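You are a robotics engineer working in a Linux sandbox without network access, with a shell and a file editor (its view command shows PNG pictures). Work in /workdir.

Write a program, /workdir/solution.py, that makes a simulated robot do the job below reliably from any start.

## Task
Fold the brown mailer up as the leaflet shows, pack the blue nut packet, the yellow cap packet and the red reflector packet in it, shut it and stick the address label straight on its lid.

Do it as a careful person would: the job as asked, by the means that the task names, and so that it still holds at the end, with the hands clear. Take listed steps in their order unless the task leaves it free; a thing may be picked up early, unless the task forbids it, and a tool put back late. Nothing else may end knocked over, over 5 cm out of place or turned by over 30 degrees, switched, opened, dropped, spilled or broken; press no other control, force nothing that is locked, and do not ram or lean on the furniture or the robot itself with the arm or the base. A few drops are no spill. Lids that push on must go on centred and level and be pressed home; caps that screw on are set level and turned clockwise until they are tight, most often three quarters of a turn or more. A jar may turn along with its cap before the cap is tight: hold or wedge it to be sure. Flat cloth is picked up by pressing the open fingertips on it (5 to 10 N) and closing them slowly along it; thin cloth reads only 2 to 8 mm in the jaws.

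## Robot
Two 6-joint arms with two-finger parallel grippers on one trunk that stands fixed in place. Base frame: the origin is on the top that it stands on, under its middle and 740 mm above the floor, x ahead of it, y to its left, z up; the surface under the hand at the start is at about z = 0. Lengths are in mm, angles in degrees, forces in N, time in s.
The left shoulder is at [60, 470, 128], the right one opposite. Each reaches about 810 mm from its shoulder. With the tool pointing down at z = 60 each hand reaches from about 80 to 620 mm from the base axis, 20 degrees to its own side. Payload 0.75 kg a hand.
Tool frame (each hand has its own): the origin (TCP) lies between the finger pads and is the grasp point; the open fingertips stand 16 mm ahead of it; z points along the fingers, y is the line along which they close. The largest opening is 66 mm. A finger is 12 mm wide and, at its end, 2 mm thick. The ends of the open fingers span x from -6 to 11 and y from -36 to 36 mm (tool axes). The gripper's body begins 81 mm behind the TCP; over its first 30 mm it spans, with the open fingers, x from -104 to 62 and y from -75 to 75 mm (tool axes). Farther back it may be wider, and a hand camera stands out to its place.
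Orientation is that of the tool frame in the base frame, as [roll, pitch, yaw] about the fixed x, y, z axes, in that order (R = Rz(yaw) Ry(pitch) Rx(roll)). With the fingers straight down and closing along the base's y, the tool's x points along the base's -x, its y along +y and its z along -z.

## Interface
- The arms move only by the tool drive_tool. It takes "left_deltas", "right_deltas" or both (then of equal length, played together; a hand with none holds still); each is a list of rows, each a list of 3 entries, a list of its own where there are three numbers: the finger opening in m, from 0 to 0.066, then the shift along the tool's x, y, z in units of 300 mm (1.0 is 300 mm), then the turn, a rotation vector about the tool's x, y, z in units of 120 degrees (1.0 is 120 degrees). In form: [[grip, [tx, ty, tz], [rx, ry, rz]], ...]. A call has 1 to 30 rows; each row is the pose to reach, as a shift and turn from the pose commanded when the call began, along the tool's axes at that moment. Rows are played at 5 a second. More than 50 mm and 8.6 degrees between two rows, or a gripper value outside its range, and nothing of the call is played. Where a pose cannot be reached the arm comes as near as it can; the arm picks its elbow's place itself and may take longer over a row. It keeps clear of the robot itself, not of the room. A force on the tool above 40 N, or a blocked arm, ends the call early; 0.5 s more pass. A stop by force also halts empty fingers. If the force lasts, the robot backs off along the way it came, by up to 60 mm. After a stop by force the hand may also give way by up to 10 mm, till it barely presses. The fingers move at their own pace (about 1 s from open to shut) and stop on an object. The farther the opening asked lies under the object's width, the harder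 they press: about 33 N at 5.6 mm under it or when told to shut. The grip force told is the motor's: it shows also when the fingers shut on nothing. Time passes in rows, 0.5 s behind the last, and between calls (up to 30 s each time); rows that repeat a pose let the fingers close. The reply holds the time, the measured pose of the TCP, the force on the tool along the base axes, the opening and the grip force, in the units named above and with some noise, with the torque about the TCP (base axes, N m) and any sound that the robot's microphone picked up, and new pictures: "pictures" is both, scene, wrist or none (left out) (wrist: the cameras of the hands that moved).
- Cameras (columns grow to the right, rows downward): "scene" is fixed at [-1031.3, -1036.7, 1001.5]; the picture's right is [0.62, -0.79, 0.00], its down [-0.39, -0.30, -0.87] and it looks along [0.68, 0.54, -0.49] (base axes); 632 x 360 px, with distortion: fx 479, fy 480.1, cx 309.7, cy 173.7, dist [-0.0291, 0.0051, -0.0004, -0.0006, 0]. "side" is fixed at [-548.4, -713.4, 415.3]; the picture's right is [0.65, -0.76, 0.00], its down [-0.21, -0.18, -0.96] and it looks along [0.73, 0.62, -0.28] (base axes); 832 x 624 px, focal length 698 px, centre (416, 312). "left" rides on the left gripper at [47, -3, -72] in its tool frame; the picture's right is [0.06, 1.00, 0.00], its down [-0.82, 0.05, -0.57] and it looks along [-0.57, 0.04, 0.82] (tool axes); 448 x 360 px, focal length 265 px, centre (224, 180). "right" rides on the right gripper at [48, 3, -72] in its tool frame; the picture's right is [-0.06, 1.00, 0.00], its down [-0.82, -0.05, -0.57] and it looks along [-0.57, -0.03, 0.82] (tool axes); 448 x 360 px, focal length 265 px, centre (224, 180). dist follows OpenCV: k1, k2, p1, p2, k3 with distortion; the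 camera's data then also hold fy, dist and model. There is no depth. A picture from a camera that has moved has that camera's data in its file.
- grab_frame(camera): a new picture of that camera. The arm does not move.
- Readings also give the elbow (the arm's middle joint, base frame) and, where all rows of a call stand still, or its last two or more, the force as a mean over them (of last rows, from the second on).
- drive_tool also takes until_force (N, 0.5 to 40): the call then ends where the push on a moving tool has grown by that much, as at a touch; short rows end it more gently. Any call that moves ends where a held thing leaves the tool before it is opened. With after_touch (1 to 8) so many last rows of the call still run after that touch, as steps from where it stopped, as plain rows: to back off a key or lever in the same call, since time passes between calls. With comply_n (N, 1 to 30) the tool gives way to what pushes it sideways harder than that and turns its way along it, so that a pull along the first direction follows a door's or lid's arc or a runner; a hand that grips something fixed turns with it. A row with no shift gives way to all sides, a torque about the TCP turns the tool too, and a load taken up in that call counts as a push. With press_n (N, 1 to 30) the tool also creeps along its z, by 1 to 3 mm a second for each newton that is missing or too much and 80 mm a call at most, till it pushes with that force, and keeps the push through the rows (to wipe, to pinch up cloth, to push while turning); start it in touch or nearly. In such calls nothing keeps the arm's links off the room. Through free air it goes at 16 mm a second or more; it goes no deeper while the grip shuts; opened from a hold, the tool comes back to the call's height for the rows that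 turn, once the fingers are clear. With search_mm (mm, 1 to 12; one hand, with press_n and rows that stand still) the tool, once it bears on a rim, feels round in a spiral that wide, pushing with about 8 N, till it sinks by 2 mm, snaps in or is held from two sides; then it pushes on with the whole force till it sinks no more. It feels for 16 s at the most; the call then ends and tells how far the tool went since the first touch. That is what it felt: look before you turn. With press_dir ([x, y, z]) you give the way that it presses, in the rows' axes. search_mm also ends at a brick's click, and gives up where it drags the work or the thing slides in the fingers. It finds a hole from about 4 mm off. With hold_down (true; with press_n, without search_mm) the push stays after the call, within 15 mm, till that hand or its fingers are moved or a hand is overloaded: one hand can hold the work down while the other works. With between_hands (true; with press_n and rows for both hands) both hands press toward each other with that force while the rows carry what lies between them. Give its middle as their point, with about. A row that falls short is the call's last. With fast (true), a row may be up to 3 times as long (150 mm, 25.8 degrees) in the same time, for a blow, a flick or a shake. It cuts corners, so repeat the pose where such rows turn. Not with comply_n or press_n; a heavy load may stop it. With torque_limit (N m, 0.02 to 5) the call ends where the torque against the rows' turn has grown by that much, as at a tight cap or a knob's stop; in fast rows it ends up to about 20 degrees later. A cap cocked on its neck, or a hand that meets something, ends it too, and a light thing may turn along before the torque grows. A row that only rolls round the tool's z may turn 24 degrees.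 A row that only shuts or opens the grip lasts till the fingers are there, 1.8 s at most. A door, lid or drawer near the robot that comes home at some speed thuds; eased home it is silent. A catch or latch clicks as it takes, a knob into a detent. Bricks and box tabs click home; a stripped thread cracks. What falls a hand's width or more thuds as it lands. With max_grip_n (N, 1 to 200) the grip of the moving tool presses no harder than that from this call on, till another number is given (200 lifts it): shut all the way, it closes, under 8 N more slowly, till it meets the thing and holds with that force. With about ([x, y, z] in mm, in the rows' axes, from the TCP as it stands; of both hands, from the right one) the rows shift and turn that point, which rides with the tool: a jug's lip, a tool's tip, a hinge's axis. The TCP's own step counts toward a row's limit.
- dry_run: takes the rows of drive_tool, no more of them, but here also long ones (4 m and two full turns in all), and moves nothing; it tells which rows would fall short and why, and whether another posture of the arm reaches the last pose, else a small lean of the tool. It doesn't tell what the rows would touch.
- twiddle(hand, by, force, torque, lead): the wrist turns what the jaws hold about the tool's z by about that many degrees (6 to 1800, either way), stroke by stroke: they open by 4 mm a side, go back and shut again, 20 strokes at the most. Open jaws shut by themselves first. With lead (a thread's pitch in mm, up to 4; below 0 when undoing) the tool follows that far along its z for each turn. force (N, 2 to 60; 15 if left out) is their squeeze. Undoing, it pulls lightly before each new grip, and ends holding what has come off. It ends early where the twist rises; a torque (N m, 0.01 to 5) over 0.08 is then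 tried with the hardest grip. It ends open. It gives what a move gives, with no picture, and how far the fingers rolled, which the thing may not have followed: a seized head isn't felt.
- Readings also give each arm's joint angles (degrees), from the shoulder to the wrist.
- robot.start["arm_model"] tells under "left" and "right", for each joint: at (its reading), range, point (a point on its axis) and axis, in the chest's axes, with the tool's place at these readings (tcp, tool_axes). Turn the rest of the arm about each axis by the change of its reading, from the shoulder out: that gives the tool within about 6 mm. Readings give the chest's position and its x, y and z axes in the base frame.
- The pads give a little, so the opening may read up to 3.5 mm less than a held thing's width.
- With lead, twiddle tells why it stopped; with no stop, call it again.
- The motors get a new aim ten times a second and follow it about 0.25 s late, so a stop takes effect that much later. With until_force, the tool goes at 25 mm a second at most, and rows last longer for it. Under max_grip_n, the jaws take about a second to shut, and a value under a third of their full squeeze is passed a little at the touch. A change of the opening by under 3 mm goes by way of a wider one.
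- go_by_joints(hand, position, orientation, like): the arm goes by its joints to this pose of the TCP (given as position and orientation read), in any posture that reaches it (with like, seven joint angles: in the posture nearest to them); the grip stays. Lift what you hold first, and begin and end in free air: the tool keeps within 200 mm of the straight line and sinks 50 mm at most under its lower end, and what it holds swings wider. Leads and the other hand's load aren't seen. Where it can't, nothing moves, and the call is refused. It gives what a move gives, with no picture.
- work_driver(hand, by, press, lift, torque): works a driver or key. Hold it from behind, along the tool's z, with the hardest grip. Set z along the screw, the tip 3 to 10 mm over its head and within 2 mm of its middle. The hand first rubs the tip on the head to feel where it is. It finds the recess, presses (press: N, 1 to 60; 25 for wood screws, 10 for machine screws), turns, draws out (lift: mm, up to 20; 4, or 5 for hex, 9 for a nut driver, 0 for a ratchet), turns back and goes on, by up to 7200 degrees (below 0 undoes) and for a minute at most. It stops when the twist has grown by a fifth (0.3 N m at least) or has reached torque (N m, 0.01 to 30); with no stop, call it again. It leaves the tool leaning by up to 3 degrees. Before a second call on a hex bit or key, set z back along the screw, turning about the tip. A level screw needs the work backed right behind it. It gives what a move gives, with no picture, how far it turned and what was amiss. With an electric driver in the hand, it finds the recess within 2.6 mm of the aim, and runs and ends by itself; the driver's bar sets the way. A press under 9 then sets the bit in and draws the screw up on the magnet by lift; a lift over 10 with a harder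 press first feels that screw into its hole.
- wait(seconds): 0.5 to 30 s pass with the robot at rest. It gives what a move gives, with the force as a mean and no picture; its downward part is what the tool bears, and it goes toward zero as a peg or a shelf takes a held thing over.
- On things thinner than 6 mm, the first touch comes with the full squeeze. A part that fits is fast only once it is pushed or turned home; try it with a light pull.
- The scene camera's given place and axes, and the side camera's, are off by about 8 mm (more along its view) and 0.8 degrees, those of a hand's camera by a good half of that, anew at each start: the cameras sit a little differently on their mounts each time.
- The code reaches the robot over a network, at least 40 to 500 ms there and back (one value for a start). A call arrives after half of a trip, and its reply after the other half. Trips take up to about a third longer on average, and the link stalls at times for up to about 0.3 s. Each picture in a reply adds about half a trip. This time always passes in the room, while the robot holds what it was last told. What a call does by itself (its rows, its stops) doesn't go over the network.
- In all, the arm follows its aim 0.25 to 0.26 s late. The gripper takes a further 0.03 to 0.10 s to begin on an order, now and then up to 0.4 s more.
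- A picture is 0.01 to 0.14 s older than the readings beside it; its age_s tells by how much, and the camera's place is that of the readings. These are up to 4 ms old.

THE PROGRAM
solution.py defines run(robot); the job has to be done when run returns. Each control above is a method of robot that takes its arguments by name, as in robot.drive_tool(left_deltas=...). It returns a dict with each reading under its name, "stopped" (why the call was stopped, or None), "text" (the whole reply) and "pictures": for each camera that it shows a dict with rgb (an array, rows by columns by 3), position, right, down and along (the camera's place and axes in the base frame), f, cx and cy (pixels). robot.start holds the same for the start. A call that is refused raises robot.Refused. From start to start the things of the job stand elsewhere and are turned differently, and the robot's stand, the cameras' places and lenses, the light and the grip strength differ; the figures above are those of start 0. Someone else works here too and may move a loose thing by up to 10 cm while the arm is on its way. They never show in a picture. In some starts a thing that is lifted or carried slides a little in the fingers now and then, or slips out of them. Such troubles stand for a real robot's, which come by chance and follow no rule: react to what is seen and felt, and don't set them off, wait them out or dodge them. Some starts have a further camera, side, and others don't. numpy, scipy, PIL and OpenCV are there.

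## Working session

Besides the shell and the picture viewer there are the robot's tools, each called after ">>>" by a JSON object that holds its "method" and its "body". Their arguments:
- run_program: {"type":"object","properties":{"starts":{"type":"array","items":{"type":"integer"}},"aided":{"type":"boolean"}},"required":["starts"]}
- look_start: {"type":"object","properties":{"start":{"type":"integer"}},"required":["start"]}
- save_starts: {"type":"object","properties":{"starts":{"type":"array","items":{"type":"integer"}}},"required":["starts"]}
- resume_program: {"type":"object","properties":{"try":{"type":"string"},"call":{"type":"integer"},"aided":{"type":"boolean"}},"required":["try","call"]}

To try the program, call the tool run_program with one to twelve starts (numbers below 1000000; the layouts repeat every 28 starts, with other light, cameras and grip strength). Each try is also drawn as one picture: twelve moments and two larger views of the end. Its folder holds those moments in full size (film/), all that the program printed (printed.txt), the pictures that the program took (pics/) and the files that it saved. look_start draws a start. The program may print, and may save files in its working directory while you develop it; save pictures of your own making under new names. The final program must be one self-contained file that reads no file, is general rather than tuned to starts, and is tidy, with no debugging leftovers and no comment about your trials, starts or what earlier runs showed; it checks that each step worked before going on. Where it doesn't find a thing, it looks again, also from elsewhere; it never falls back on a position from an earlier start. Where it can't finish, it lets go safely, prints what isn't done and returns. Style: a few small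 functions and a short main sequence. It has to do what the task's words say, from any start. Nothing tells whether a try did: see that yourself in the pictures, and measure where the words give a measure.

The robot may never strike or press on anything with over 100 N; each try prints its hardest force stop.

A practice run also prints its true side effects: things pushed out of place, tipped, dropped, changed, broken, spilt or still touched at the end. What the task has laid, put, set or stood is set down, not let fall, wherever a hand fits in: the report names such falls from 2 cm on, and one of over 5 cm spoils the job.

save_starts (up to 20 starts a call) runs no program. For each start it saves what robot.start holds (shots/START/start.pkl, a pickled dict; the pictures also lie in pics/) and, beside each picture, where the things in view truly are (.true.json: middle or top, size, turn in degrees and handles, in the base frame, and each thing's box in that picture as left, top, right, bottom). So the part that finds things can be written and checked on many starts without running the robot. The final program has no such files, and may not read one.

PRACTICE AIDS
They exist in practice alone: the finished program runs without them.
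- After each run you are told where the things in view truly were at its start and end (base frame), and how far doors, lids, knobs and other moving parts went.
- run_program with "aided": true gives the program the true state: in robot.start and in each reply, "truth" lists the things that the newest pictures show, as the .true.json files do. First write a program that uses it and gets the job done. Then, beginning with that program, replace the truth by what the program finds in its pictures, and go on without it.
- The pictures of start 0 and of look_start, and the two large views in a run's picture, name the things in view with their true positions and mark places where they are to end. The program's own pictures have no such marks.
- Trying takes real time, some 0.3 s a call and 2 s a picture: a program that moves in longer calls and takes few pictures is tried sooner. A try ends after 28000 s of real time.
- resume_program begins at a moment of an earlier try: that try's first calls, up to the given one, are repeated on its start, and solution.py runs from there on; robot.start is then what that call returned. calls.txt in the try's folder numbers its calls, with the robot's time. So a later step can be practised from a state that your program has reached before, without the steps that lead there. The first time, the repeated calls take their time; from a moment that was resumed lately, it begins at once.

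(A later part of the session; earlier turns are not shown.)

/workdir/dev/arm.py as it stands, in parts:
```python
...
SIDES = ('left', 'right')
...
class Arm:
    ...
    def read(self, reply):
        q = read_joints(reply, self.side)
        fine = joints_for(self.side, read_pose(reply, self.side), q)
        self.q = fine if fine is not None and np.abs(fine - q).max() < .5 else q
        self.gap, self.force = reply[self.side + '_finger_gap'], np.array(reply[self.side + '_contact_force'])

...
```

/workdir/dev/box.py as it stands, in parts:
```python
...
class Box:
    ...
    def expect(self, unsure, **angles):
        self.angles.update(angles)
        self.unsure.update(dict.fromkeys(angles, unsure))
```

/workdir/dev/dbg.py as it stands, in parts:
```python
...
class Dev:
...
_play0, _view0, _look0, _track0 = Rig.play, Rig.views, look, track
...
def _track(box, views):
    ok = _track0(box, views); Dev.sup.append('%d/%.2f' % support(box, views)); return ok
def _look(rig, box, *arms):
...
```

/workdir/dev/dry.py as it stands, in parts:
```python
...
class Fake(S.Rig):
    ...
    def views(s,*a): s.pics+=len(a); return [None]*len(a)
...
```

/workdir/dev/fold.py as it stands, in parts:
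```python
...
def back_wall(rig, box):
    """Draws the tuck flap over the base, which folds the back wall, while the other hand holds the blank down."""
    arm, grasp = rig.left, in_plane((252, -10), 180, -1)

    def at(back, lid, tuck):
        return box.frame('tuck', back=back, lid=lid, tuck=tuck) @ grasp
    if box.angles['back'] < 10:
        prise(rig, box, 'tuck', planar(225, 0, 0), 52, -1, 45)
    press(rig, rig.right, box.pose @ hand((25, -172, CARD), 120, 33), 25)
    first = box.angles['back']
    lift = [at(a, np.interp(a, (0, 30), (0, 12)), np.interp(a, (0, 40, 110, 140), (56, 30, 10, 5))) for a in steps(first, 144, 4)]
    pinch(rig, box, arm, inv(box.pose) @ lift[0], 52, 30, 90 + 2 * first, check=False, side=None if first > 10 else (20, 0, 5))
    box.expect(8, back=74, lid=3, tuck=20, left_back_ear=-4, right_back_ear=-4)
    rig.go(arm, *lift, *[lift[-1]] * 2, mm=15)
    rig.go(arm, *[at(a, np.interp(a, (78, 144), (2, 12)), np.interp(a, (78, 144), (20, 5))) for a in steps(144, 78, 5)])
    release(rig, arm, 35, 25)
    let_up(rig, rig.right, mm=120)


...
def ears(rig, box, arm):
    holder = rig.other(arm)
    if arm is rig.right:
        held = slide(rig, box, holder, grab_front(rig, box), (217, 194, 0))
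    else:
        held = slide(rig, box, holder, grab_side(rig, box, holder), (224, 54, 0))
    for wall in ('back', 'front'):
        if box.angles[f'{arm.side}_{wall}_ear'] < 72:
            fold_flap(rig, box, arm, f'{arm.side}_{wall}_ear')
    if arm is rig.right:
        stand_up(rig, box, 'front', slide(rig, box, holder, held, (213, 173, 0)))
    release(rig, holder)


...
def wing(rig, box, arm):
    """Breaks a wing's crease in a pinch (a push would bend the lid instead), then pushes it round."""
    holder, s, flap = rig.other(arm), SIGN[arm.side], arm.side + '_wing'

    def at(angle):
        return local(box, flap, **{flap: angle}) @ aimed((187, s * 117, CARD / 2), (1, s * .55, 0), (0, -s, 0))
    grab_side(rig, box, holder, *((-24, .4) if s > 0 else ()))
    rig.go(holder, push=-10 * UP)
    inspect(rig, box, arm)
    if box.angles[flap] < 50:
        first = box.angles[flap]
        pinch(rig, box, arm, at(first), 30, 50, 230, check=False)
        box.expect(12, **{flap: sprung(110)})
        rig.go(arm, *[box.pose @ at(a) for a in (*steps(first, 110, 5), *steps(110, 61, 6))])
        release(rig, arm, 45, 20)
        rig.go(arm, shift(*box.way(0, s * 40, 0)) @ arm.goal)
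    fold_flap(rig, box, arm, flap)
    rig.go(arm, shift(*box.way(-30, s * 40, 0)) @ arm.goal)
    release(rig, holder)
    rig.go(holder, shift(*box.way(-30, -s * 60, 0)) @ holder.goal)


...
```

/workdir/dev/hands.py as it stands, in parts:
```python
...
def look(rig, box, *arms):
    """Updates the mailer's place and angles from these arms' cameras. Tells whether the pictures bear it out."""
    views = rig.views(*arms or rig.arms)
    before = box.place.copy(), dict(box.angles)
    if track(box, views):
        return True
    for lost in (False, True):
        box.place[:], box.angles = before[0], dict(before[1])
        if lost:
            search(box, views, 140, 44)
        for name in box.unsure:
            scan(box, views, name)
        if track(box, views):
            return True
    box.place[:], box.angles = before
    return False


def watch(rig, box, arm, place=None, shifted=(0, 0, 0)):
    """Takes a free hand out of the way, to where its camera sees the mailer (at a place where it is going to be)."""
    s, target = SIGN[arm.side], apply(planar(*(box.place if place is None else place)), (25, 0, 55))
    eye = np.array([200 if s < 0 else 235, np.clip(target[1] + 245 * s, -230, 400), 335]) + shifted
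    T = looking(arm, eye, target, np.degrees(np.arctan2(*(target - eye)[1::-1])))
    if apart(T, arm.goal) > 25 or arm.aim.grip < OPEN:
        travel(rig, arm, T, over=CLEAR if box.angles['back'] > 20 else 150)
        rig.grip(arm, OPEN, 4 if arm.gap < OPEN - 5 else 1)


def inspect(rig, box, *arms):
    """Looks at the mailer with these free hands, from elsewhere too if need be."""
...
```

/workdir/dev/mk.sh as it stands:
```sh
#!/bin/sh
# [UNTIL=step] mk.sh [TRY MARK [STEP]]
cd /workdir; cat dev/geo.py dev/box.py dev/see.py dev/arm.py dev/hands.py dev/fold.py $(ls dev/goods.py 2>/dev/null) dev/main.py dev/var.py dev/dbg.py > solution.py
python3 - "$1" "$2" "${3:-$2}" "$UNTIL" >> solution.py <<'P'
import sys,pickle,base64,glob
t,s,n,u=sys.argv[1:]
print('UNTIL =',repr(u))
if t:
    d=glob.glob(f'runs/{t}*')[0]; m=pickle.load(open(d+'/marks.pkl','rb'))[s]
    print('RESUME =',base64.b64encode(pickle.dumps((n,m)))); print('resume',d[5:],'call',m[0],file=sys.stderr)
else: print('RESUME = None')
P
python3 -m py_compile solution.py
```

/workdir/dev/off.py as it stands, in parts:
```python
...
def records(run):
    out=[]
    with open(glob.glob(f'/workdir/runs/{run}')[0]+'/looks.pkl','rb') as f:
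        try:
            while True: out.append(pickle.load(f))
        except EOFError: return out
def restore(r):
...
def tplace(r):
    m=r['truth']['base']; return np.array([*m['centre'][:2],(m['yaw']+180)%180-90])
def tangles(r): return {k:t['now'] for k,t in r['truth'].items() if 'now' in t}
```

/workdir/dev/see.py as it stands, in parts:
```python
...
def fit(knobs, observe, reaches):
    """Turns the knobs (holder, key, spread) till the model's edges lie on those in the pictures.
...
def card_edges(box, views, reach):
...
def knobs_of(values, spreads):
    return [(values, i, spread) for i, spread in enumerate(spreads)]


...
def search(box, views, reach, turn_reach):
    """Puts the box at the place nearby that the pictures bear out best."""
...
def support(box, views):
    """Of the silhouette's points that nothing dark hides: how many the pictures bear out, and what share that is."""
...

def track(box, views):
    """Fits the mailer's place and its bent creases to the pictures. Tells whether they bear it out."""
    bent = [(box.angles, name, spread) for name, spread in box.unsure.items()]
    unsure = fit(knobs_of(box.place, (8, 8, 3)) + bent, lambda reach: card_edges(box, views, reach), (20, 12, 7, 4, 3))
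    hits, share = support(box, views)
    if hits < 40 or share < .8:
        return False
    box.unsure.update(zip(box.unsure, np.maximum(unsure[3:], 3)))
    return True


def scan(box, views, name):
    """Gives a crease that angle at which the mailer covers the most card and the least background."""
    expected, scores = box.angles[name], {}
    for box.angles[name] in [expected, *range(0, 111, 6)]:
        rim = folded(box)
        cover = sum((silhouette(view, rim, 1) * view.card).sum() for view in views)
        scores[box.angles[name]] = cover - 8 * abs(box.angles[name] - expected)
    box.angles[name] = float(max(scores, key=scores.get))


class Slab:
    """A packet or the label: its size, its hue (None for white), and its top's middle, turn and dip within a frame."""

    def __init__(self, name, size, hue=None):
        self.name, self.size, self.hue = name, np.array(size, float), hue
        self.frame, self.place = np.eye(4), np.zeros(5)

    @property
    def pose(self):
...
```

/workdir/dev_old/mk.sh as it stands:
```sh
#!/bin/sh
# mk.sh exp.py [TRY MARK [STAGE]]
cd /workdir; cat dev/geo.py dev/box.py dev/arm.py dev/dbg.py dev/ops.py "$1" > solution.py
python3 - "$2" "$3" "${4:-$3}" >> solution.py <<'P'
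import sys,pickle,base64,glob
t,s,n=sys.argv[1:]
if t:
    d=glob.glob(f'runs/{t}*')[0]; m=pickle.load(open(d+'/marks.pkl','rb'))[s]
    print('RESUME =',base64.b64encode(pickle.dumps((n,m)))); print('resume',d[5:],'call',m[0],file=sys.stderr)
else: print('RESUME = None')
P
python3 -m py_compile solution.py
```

View /workdir/pics/m.png

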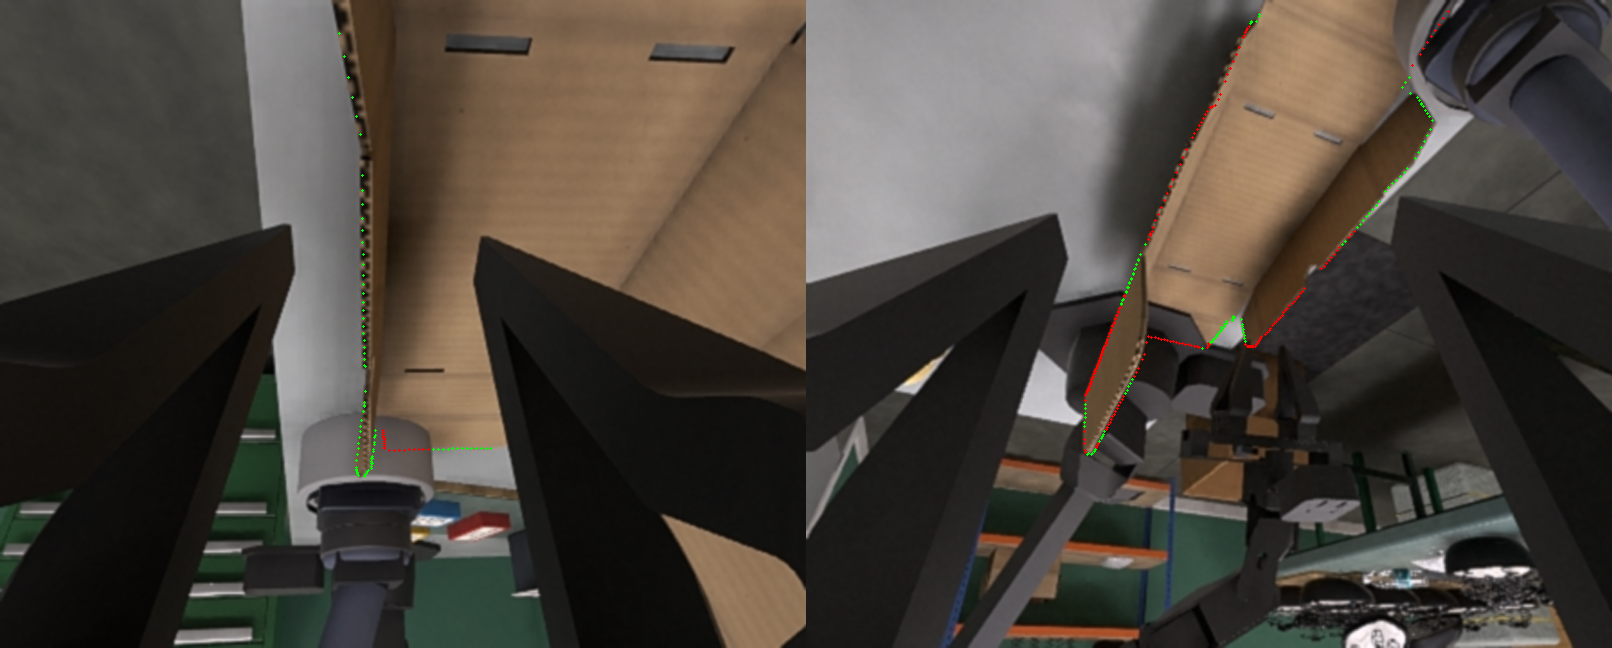

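```bash
cd /workdir; python3 - <<'E'
p='/workdir/dev/see.py'; s=open(p).read()
a=s.index('def track'); b=s.index('def scan')
s=s[:a]+'''def track(box, views):
    """Fits the mailer's place and its bent creases to the pictures. Gives their support for it."""
    bent = [(box.angles, name, spread) for name, spread in box.unsure.items()]
    unsure = fit(knobs_of(box.place, (8, 8, 3)) + bent, lambda reach: card_edges(box, views, reach), (20, 12, 7, 4, 3))
    box.unsure.update(zip(box.unsure, np.maximum(unsure[3:], 3)))
    return support(box, views)


'''+s[b:]
a=s.index('class Slab')
s=s[:a]+'''def recognise(box, views):
    """Updates the mailer from pictures, doubting more of what was expected the less they bear it out."""
    lately, best = [name for name, spread in box.unsure.items() if spread > 5], (0, 0, box)
    for enough, doubted, lost in ((.93, (), False), (.8, lately, False), (.8, box.unsure, False), (.7, box.unsure, True)):
        guess = copy.deepcopy(box)
        if lost:
            search(guess, views, 140, 44)
        for name in doubted:
            scan(guess, views, name)
        hits, share = track(guess, views)
        if hits > 40 and hits * share ** 2 > 1.06 * best[0]:
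            best = hits * share ** 2, share, guess
        if best[1] >= enough:
            vars(box).update(vars(best[2]))
            return True
    return False


'''+s[a:]
open(p,'w').write(s)
p='/workdir/dev/hands.py'; s=open(p).read()
a=s.index("    views = rig.views(*arms or rig.arms)"); b=s.index('def watch')
s=s[:a]+"    return recognise(box, rig.views(*arms or rig.arms))\n\n\n"+s[b:]
open(p,'w').write(s)
p='/workdir/dev/dbg.py'; s=open(p).read()
s=s.replace("ok = _track0(box, views); Dev.sup.append('%d/%.2f' % support(box, views)); return ok","ok = _track0(box, views); Dev.sup.append('%d/%.2f' % ok); return ok")
open(p,'w').write(s)
p='/workdir/dev/fold.py'; s=open(p).read()
s=s.replace("box.expect(8, back=74, lid=3, tuck=20, left_back_ear=-4, right_back_ear=-4)","box.expect(8, back=74, tuck=20, left_back_ear=-4, right_back_ear=-4)\n    box.angles['lid'] = 3")
s=s.replace("    inspect(rig, box, arm)\n    if box.angles[flap] < 50:","    box.unsure['lid'] = 3\n    inspect(rig, box, arm)\n    if box.angles[flap] < 50:")
open(p,'w').write(s)
E
head -16 dev/geo.py; grep -n "track(" dev/*.py | grep -v "arm.track\|def track"
```

```text
import re
from typing import NamedTuple

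import cv2
import numpy as np
from scipy.optimize import least_squares
from scipy.spatial.transform import Rotation

# ---------------------------------------------------------------- geometry (mm, degrees)

AXES = {'x': (1., 0., 0.), 'y': (0., 1., 0.), 'z': (0., 0., 1.)}


def unit(v):
    v = np.asarray(v, float)
    return v / np.linalg.norm(v)
dev/dbg.py:55:def _track(box, views):
dev/goods.py:165:    track(box, [view])
dev/see.py:278:        hits, share = track(guess, views)
dev/t.py:5:print(track(box,views),support(box,views),{k:(round(v),tr[k]) for k,v in box.angles.items() if abs(v-tr[k])>1.5})
```

```bash
cd /workdir; sed -i '1s/^import re$/import copy\nimport re/' dev/geo.py; cat dev/goods.py; cat > dev/t.py <<'E'
exec(open('/workdir/dev/off.py').read())
for st in (3,12,9,20,11,18):
    out=[]; T=0;n=0
    for r in records(f'051_start{st}'):
        if r['kind']!='look': continue
        arms,views,box=restore(r); tr=tangles(r)
        for w in('front','back'):
            for s in SIDES:
                k=f'{s}_{w}_ear'
                if box.angles[w]>40 and k not in box.unsure: box.expect(8,**{k:-5})
        if box.angles['back']>40: box.unsure.pop('lid',0); box.angles['lid']=3
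        t=time.time(); ok=recognise(box,views); T+=time.time()-t; n+=1
        bad={k:v for k,v in box.angles.items() if abs(v-tr[k])>6}; e=box.place-tplace(r)
        if not ok or bad or np.abs(e).max()>6: out.append(f"{r['n']}:{ok} {e.round()} "+' '.join(f'{k}={v:.0f}/{tr[k]:.0f}' for k,v in bad.items())+f" t{r['truth']['base']['tilt']};")
    print(st,n,round(T/n,1),' '.join(out))
E
python3 dev/t.py
```

```text
# ---------------------------------------------------------------- packing and labelling

LID_TOP = 61.


def peer(rig, arm, target, height=290):
    """A picture of a spot, from above."""
    out = unit(np.subtract(target, SHOULDER[arm.side]) * (1, 1, 0))
    travel(rig, arm, looking(arm, target + height * (UP - .4 * out), target, np.degrees(np.arctan2(out[1], out[0]))), grip=OPEN, over=170)
    return rig.views(arm)[0]


def locate(rig, thing, level, spots):
    for x, y in spots:
        if spot(thing, peer(rig, rig.right, (x, y, level), 330 - level), level):
            return
    raise Trouble(f'the {thing.name} is not to be seen')


def packed(box, packet):
    """Whether a packet lies in the mailer, out of the way of the wings and the tuck flap."""
    corners = apply(inv(box.pose) @ packet.pose, packet.corners)
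    return np.all((corners > (-49, -85, -9)) & (corners < (60, 85, 45)))


def packet_grasp(packet):
    """The tool across a packet, leaning away from the robot's post and from the label."""
    packet.place[3] = (packet.place[3] + 60) % 180 - 60
    aside = packet.pose[:2, 1] @ (-.09, -.11)
    return aimed((3, 0, -9), (.2, aside, 1), (1, 0, 0))


def take_packet(rig, box, packet):
    """Gives the tool's pose in the packet's frame, or None if it lies in the mailer already."""
    arm, seen = rig.right, False
    for _ in range(5):
        if not seen:
            locate(rig, packet, 28, ((90, -190), (130, -50), (box.place[0] - 20, box.place[1]), (30, -250), (240, -200)))
        if packed(box, packet):
            return None
        held = packet_grasp(packet)
        travel(rig, arm, shift(0, 0, 60) @ packet.pose @ held, grip=packet.size[1] + 15, over=170)
        seen = follow(packet, rig.views(arm)[0])
        if seen and apart(shift(0, 0, 60) @ packet.pose @ held, arm.goal) < 12:
            rig.go(arm, shift(0, 0, 22) @ packet.pose @ held, mm=15, free=True)
            rig.go(arm, packet.pose @ held, mm=10)
            rig.grip(arm, 0, 6, max_grip_n=18)
            if abs(arm.gap - packet.size[1]) > 6:
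                raise Trouble(f'the fingers have missed the {packet.name}')
            return held
    raise Trouble(f'the {packet.name} does not stay in place')


def pack(rig, box, packet, s):
    """Lays a packet in the mailer's middle, or, tipped so that the fingers clear the wall, at the side s."""
    arm, width = rig.right, packet.size[1]

    def lying(tip):
        return (box.pose @ shift(3, s * (78 - width), CARD + .5) @ turn('x', tip * s)
                @ shift(0, s * width / 2, packet.size[2]) @ turn('z', 180))

    def doors():
        return [shift(*box.way(x, y * s, z)) @ lying(14) @ held for x, y, z in ((-25, -8, 92), (-5, -6, 70))]
    held = take_packet(rig, box, packet)
    if held is None:
        return
    rig.go(arm, shift(0, 0, 30) @ arm.goal, mm=15)
    travel(rig, arm, doors()[0], over=130, gently=True)
    if not look(rig, box, rig.left):
        inspect(rig, box, rig.left)
    rig.go(arm, *doors(), shift(0, 0, 12) @ lying(14) @ held, free=True, mm=20)
    rig.go(arm, lying(14) @ held, mm=4)
    rig.go(arm, *[arm.goal] * 4, back(arm.goal, 20), *doors()[::-1], grip=width + 7, max_grip_n=200)
    packet.put(lying(0))
    if not follow(packet, rig.views(arm)[0]):
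        locate(rig, packet, 19, [box.place[:2] + (-20, y) for y in (30 * s, 60 * s + 20)])


def label_hand(pitch, x=-26., z=0.):
    """The tool pinching the label's near end, in the frame of the label as it lies flat."""
    return aimed((x, 0, z), (-np.cos(np.radians(pitch)), 0, np.sin(np.radians(pitch))), (0, 1, 0))


def take_label(rig, label):
    """Pinches the end that stands out from the feeder, and peels the label off. Gives the hand's turn away from the post."""
    arm = rig.right
    locate(rig, label, 87, ((220, -200), (180, -130), (250, -270)))
    if not follow(label, peer(rig, arm, label.place[:3].copy(), 170), (8, 8, 3, 8, .01)):
        raise Trouble('the label is not clearly seen')
    label.place[3] = (label.place[3] + 90) % 180 - 90
    askew = turn('y', np.interp(label.place[1], (-190, -150), (0, -12)), TIP)
    grasp = label.pose @ label_hand(20) @ askew
    travel(rig, arm, back(grasp, 45), grip=30, over=190)
    rig.go(arm, back(grasp, 32), free=True)
    rig.go(arm, grasp, mm=10)
    rig.grip(arm, 0, 5)
    rig.go(arm, *[label.pose @ label_hand(20, x - 26, z) @ askew for x, z in ((1, 8), (4, 20), (9, 35), (12, 60))], mm=4)
    rig.go(arm, label.pose @ label_hand(31, 50, 80) @ askew, mm=15)
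    return askew


def over_lid(rig, box):
    """The left hand's view from straight above the label's place."""
    eye, target = apply(box.pose, [(35, 66, 278), (12, -18, LID_TOP)])
    travel(rig, rig.left, looking(rig.left, eye, target, -80), grip=OPEN, over=200)
    return rig.views(rig.left)[0]


def regrip(rig, box, label, askew):
    """The tool's turn and shift on the label, as the other hand's camera sees them."""
    hinge = label_hand(-6, 0)
    label.frame, label.place[:] = rig.right.pose @ inv(hinge @ askew), (26, 0, 0, 0, 0)
    if not follow(label, over_lid(rig, box), (5, 5, 1, 8, 3), (22, 14, 8, 5, 3)):
        raise Trouble('the label is not in the fingers')
    x, y, _, yaw, _ = label.place
    return inv(hinge) @ inv(planar(x, y, yaw) @ shift(-26, 0, 0)) @ hinge @ askew


def thumb(x, y, z=0.):
    return aimed((x, y, z), (.3, .35, 1), (0, 1, 0))


def make_room(rig, box):
    """Draws the shut mailer away from the robot's post, which the hand with the label has to pass."""
    for _ in range(3):
        if box.place[0] > 262:
            return
        press(rig, rig.left, box.pose @ thumb(0, 0, LID_TOP), 9)
        box.place[0] = 275
        rig.go(rig.left, (rig.left.goal, (4, 0, -9)), box.pose @ thumb(0, 0, LID_TOP), mm=5)
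        let_up(rig, rig.left)
        inspect(rig, box)


def stick_label(rig, box, label):
    """Sets the label's far end on the lid, rolls the rest down, lets go of it and dabs it flat."""
    helper, arm = rig.arms
    make_room(rig, box)
    askew = take_label(rig, label)
    if not look(rig, box, helper):
        inspect(rig, box, helper)
    spot_on_lid = box.pose @ shift(2, -18, LID_TOP)
    travel(rig, arm, spot_on_lid @ label_hand(31, -14, 58) @ askew, over=170, gently=True)
    askew = regrip(rig, box, label, askew)
    way_down = ((31, -13.5, 50), (31, -13.5, 40), (32, -19, 31), (34, -23.5, 21), (37, -26.5, 12), (40, -28, 6))
    path = [spot_on_lid @ label_hand(*at) @ askew for at in way_down]
    rig.go(arm, path[0], free=True, mm=10)
    rig.go(arm, *path[1:], mm=3)
    press(rig, helper, spot_on_lid @ thumb(22, 0), 8, over=200)
    rig.go(arm, *[(shift(*box.way(.32 * gap, 0, .38 * gap)) @ path[-1], None, gap) for gap in (4, 8, 8)])
    rig.go(arm, *[shift(*box.way(*way)) @ arm.goal for way in ((-8, 0, 0), (-20, 0, 3))], mm=3)
    rig.go(arm, shift(*box.way(0, -60, 50)) @ arm.goal, shift(*box.way(40, -170, 90)) @ arm.goal)
    let_up(rig, helper, mm=12)
    for x, y in ((8, 0), (-6, 0), (-20, 0), (-34, 0), (-33, 20), (-33, -20), (0, -20), (0, 20), (35, 20), (35, 0), (35, -20)):
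        lifted, down = (spot_on_lid @ thumb(x, y, z) for z in (11, 0))
        rig.go(helper, lifted, down, (down, -6 * UP), (down, 0 * UP), lifted, mm=8)
    check_label(rig, box, label)


def check_label(rig, box, label):
    """Finds the label on the lid; its place is then given in the mailer's frame."""
    view = over_lid(rig, box)
    track(box, [view])
    label.frame, label.place[:] = box.pose, (2, -18, LID_TOP, 0, 0)
    if not follow(label, view, (8, 8, 1, 8, .01), (22, 14, 8, 5, 3)):
        label.frame = np.eye(4)
        raise Trouble('the label is not on the lid')


def labelled(label):
    x, y, _, yaw, _ = label.place
    return abs(x - 2) < 15 and abs(y + 18) < 15 and abs(yaw) < 6 and not np.allclose(label.frame, np.eye(4))
3 27 0.6 Traceback (most recent call last):
  File "/workdir/dev/t.py", line 13, in <module>
    bad={k:v for k,v in box.angles.items() if abs(v-tr[k])>6}; e=box.place-tplace(r)
                                                    ~~^^^
KeyError: 'right_front_ear'
```

```bash
cd /workdir; sed -i 's/if abs(v-tr\[k\])>6/if abs(v-tr.get(k,v))>6/' dev/t.py; python3 dev/t.py; sed -i 's/(217, 194, 0)/(228, 194, 0)/' dev/fold.py; UNTIL='' sh dev/mk.sh; UNTIL='left ears' python3 dev/dry.py 0 | grep -v "lown=-[0-9]*$" | grep -v lever
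```

```text
3 27 0.6 
12 22 1.0 168:True [-1.  2. -0.] front=89/83 t0; 256:True [4. 0. 0.] right_top=55/45 right_inner=47/69 t0; 258:True [3. 0. 0.] right_top=61/45 right_inner=55/69 t0; 318:True [ 3. -0.  0.] right_back_ear=87/80 right_top=63/40 right_inner=46/64 t0;
9 14 0.3 132:True [6. 0. 0.] left_back_ear=-5/-18 t0; 134:True [ 4. -0. -0.] left_back_ear=-7/-18 t0;
20 17 0.3 149:True [ 0.  3. -0.] left_back_ear=-5/-15 t0; 151:True [-3.  2. -1.] left_back_ear=-7/-15 t0;
11 24 0.4 122:True [6. 4. 1.] front=66/88 t0; 194:True [6. 5. 1.] left_back_ear=-1/-16 t0; 196:True [4. 6. 1.] left_back_ear=-7/-16 t0; 203:True [6. 6. 0.]  t0; 223:True [ 6.  5. -0.]  t0;
18 11 1.2 141:False [-8. -4. -2.] front=84/68 t8; 146:False [-8. -4. -2.] front=84/68 t8; 151:False [-8. -4. -2.] front=84/68 t8;
travel:797<watch:838<inspect:846 lown=-26 rq3lo=0
roll_over:1154<right_wall:1204 rq3lo=-10
roll_over:1155<right_wall:1204 rq3lo=-9
press_home:1179<right_wall:1212 rq3lo=-12
calls 136 sim s 303 pics 35
```

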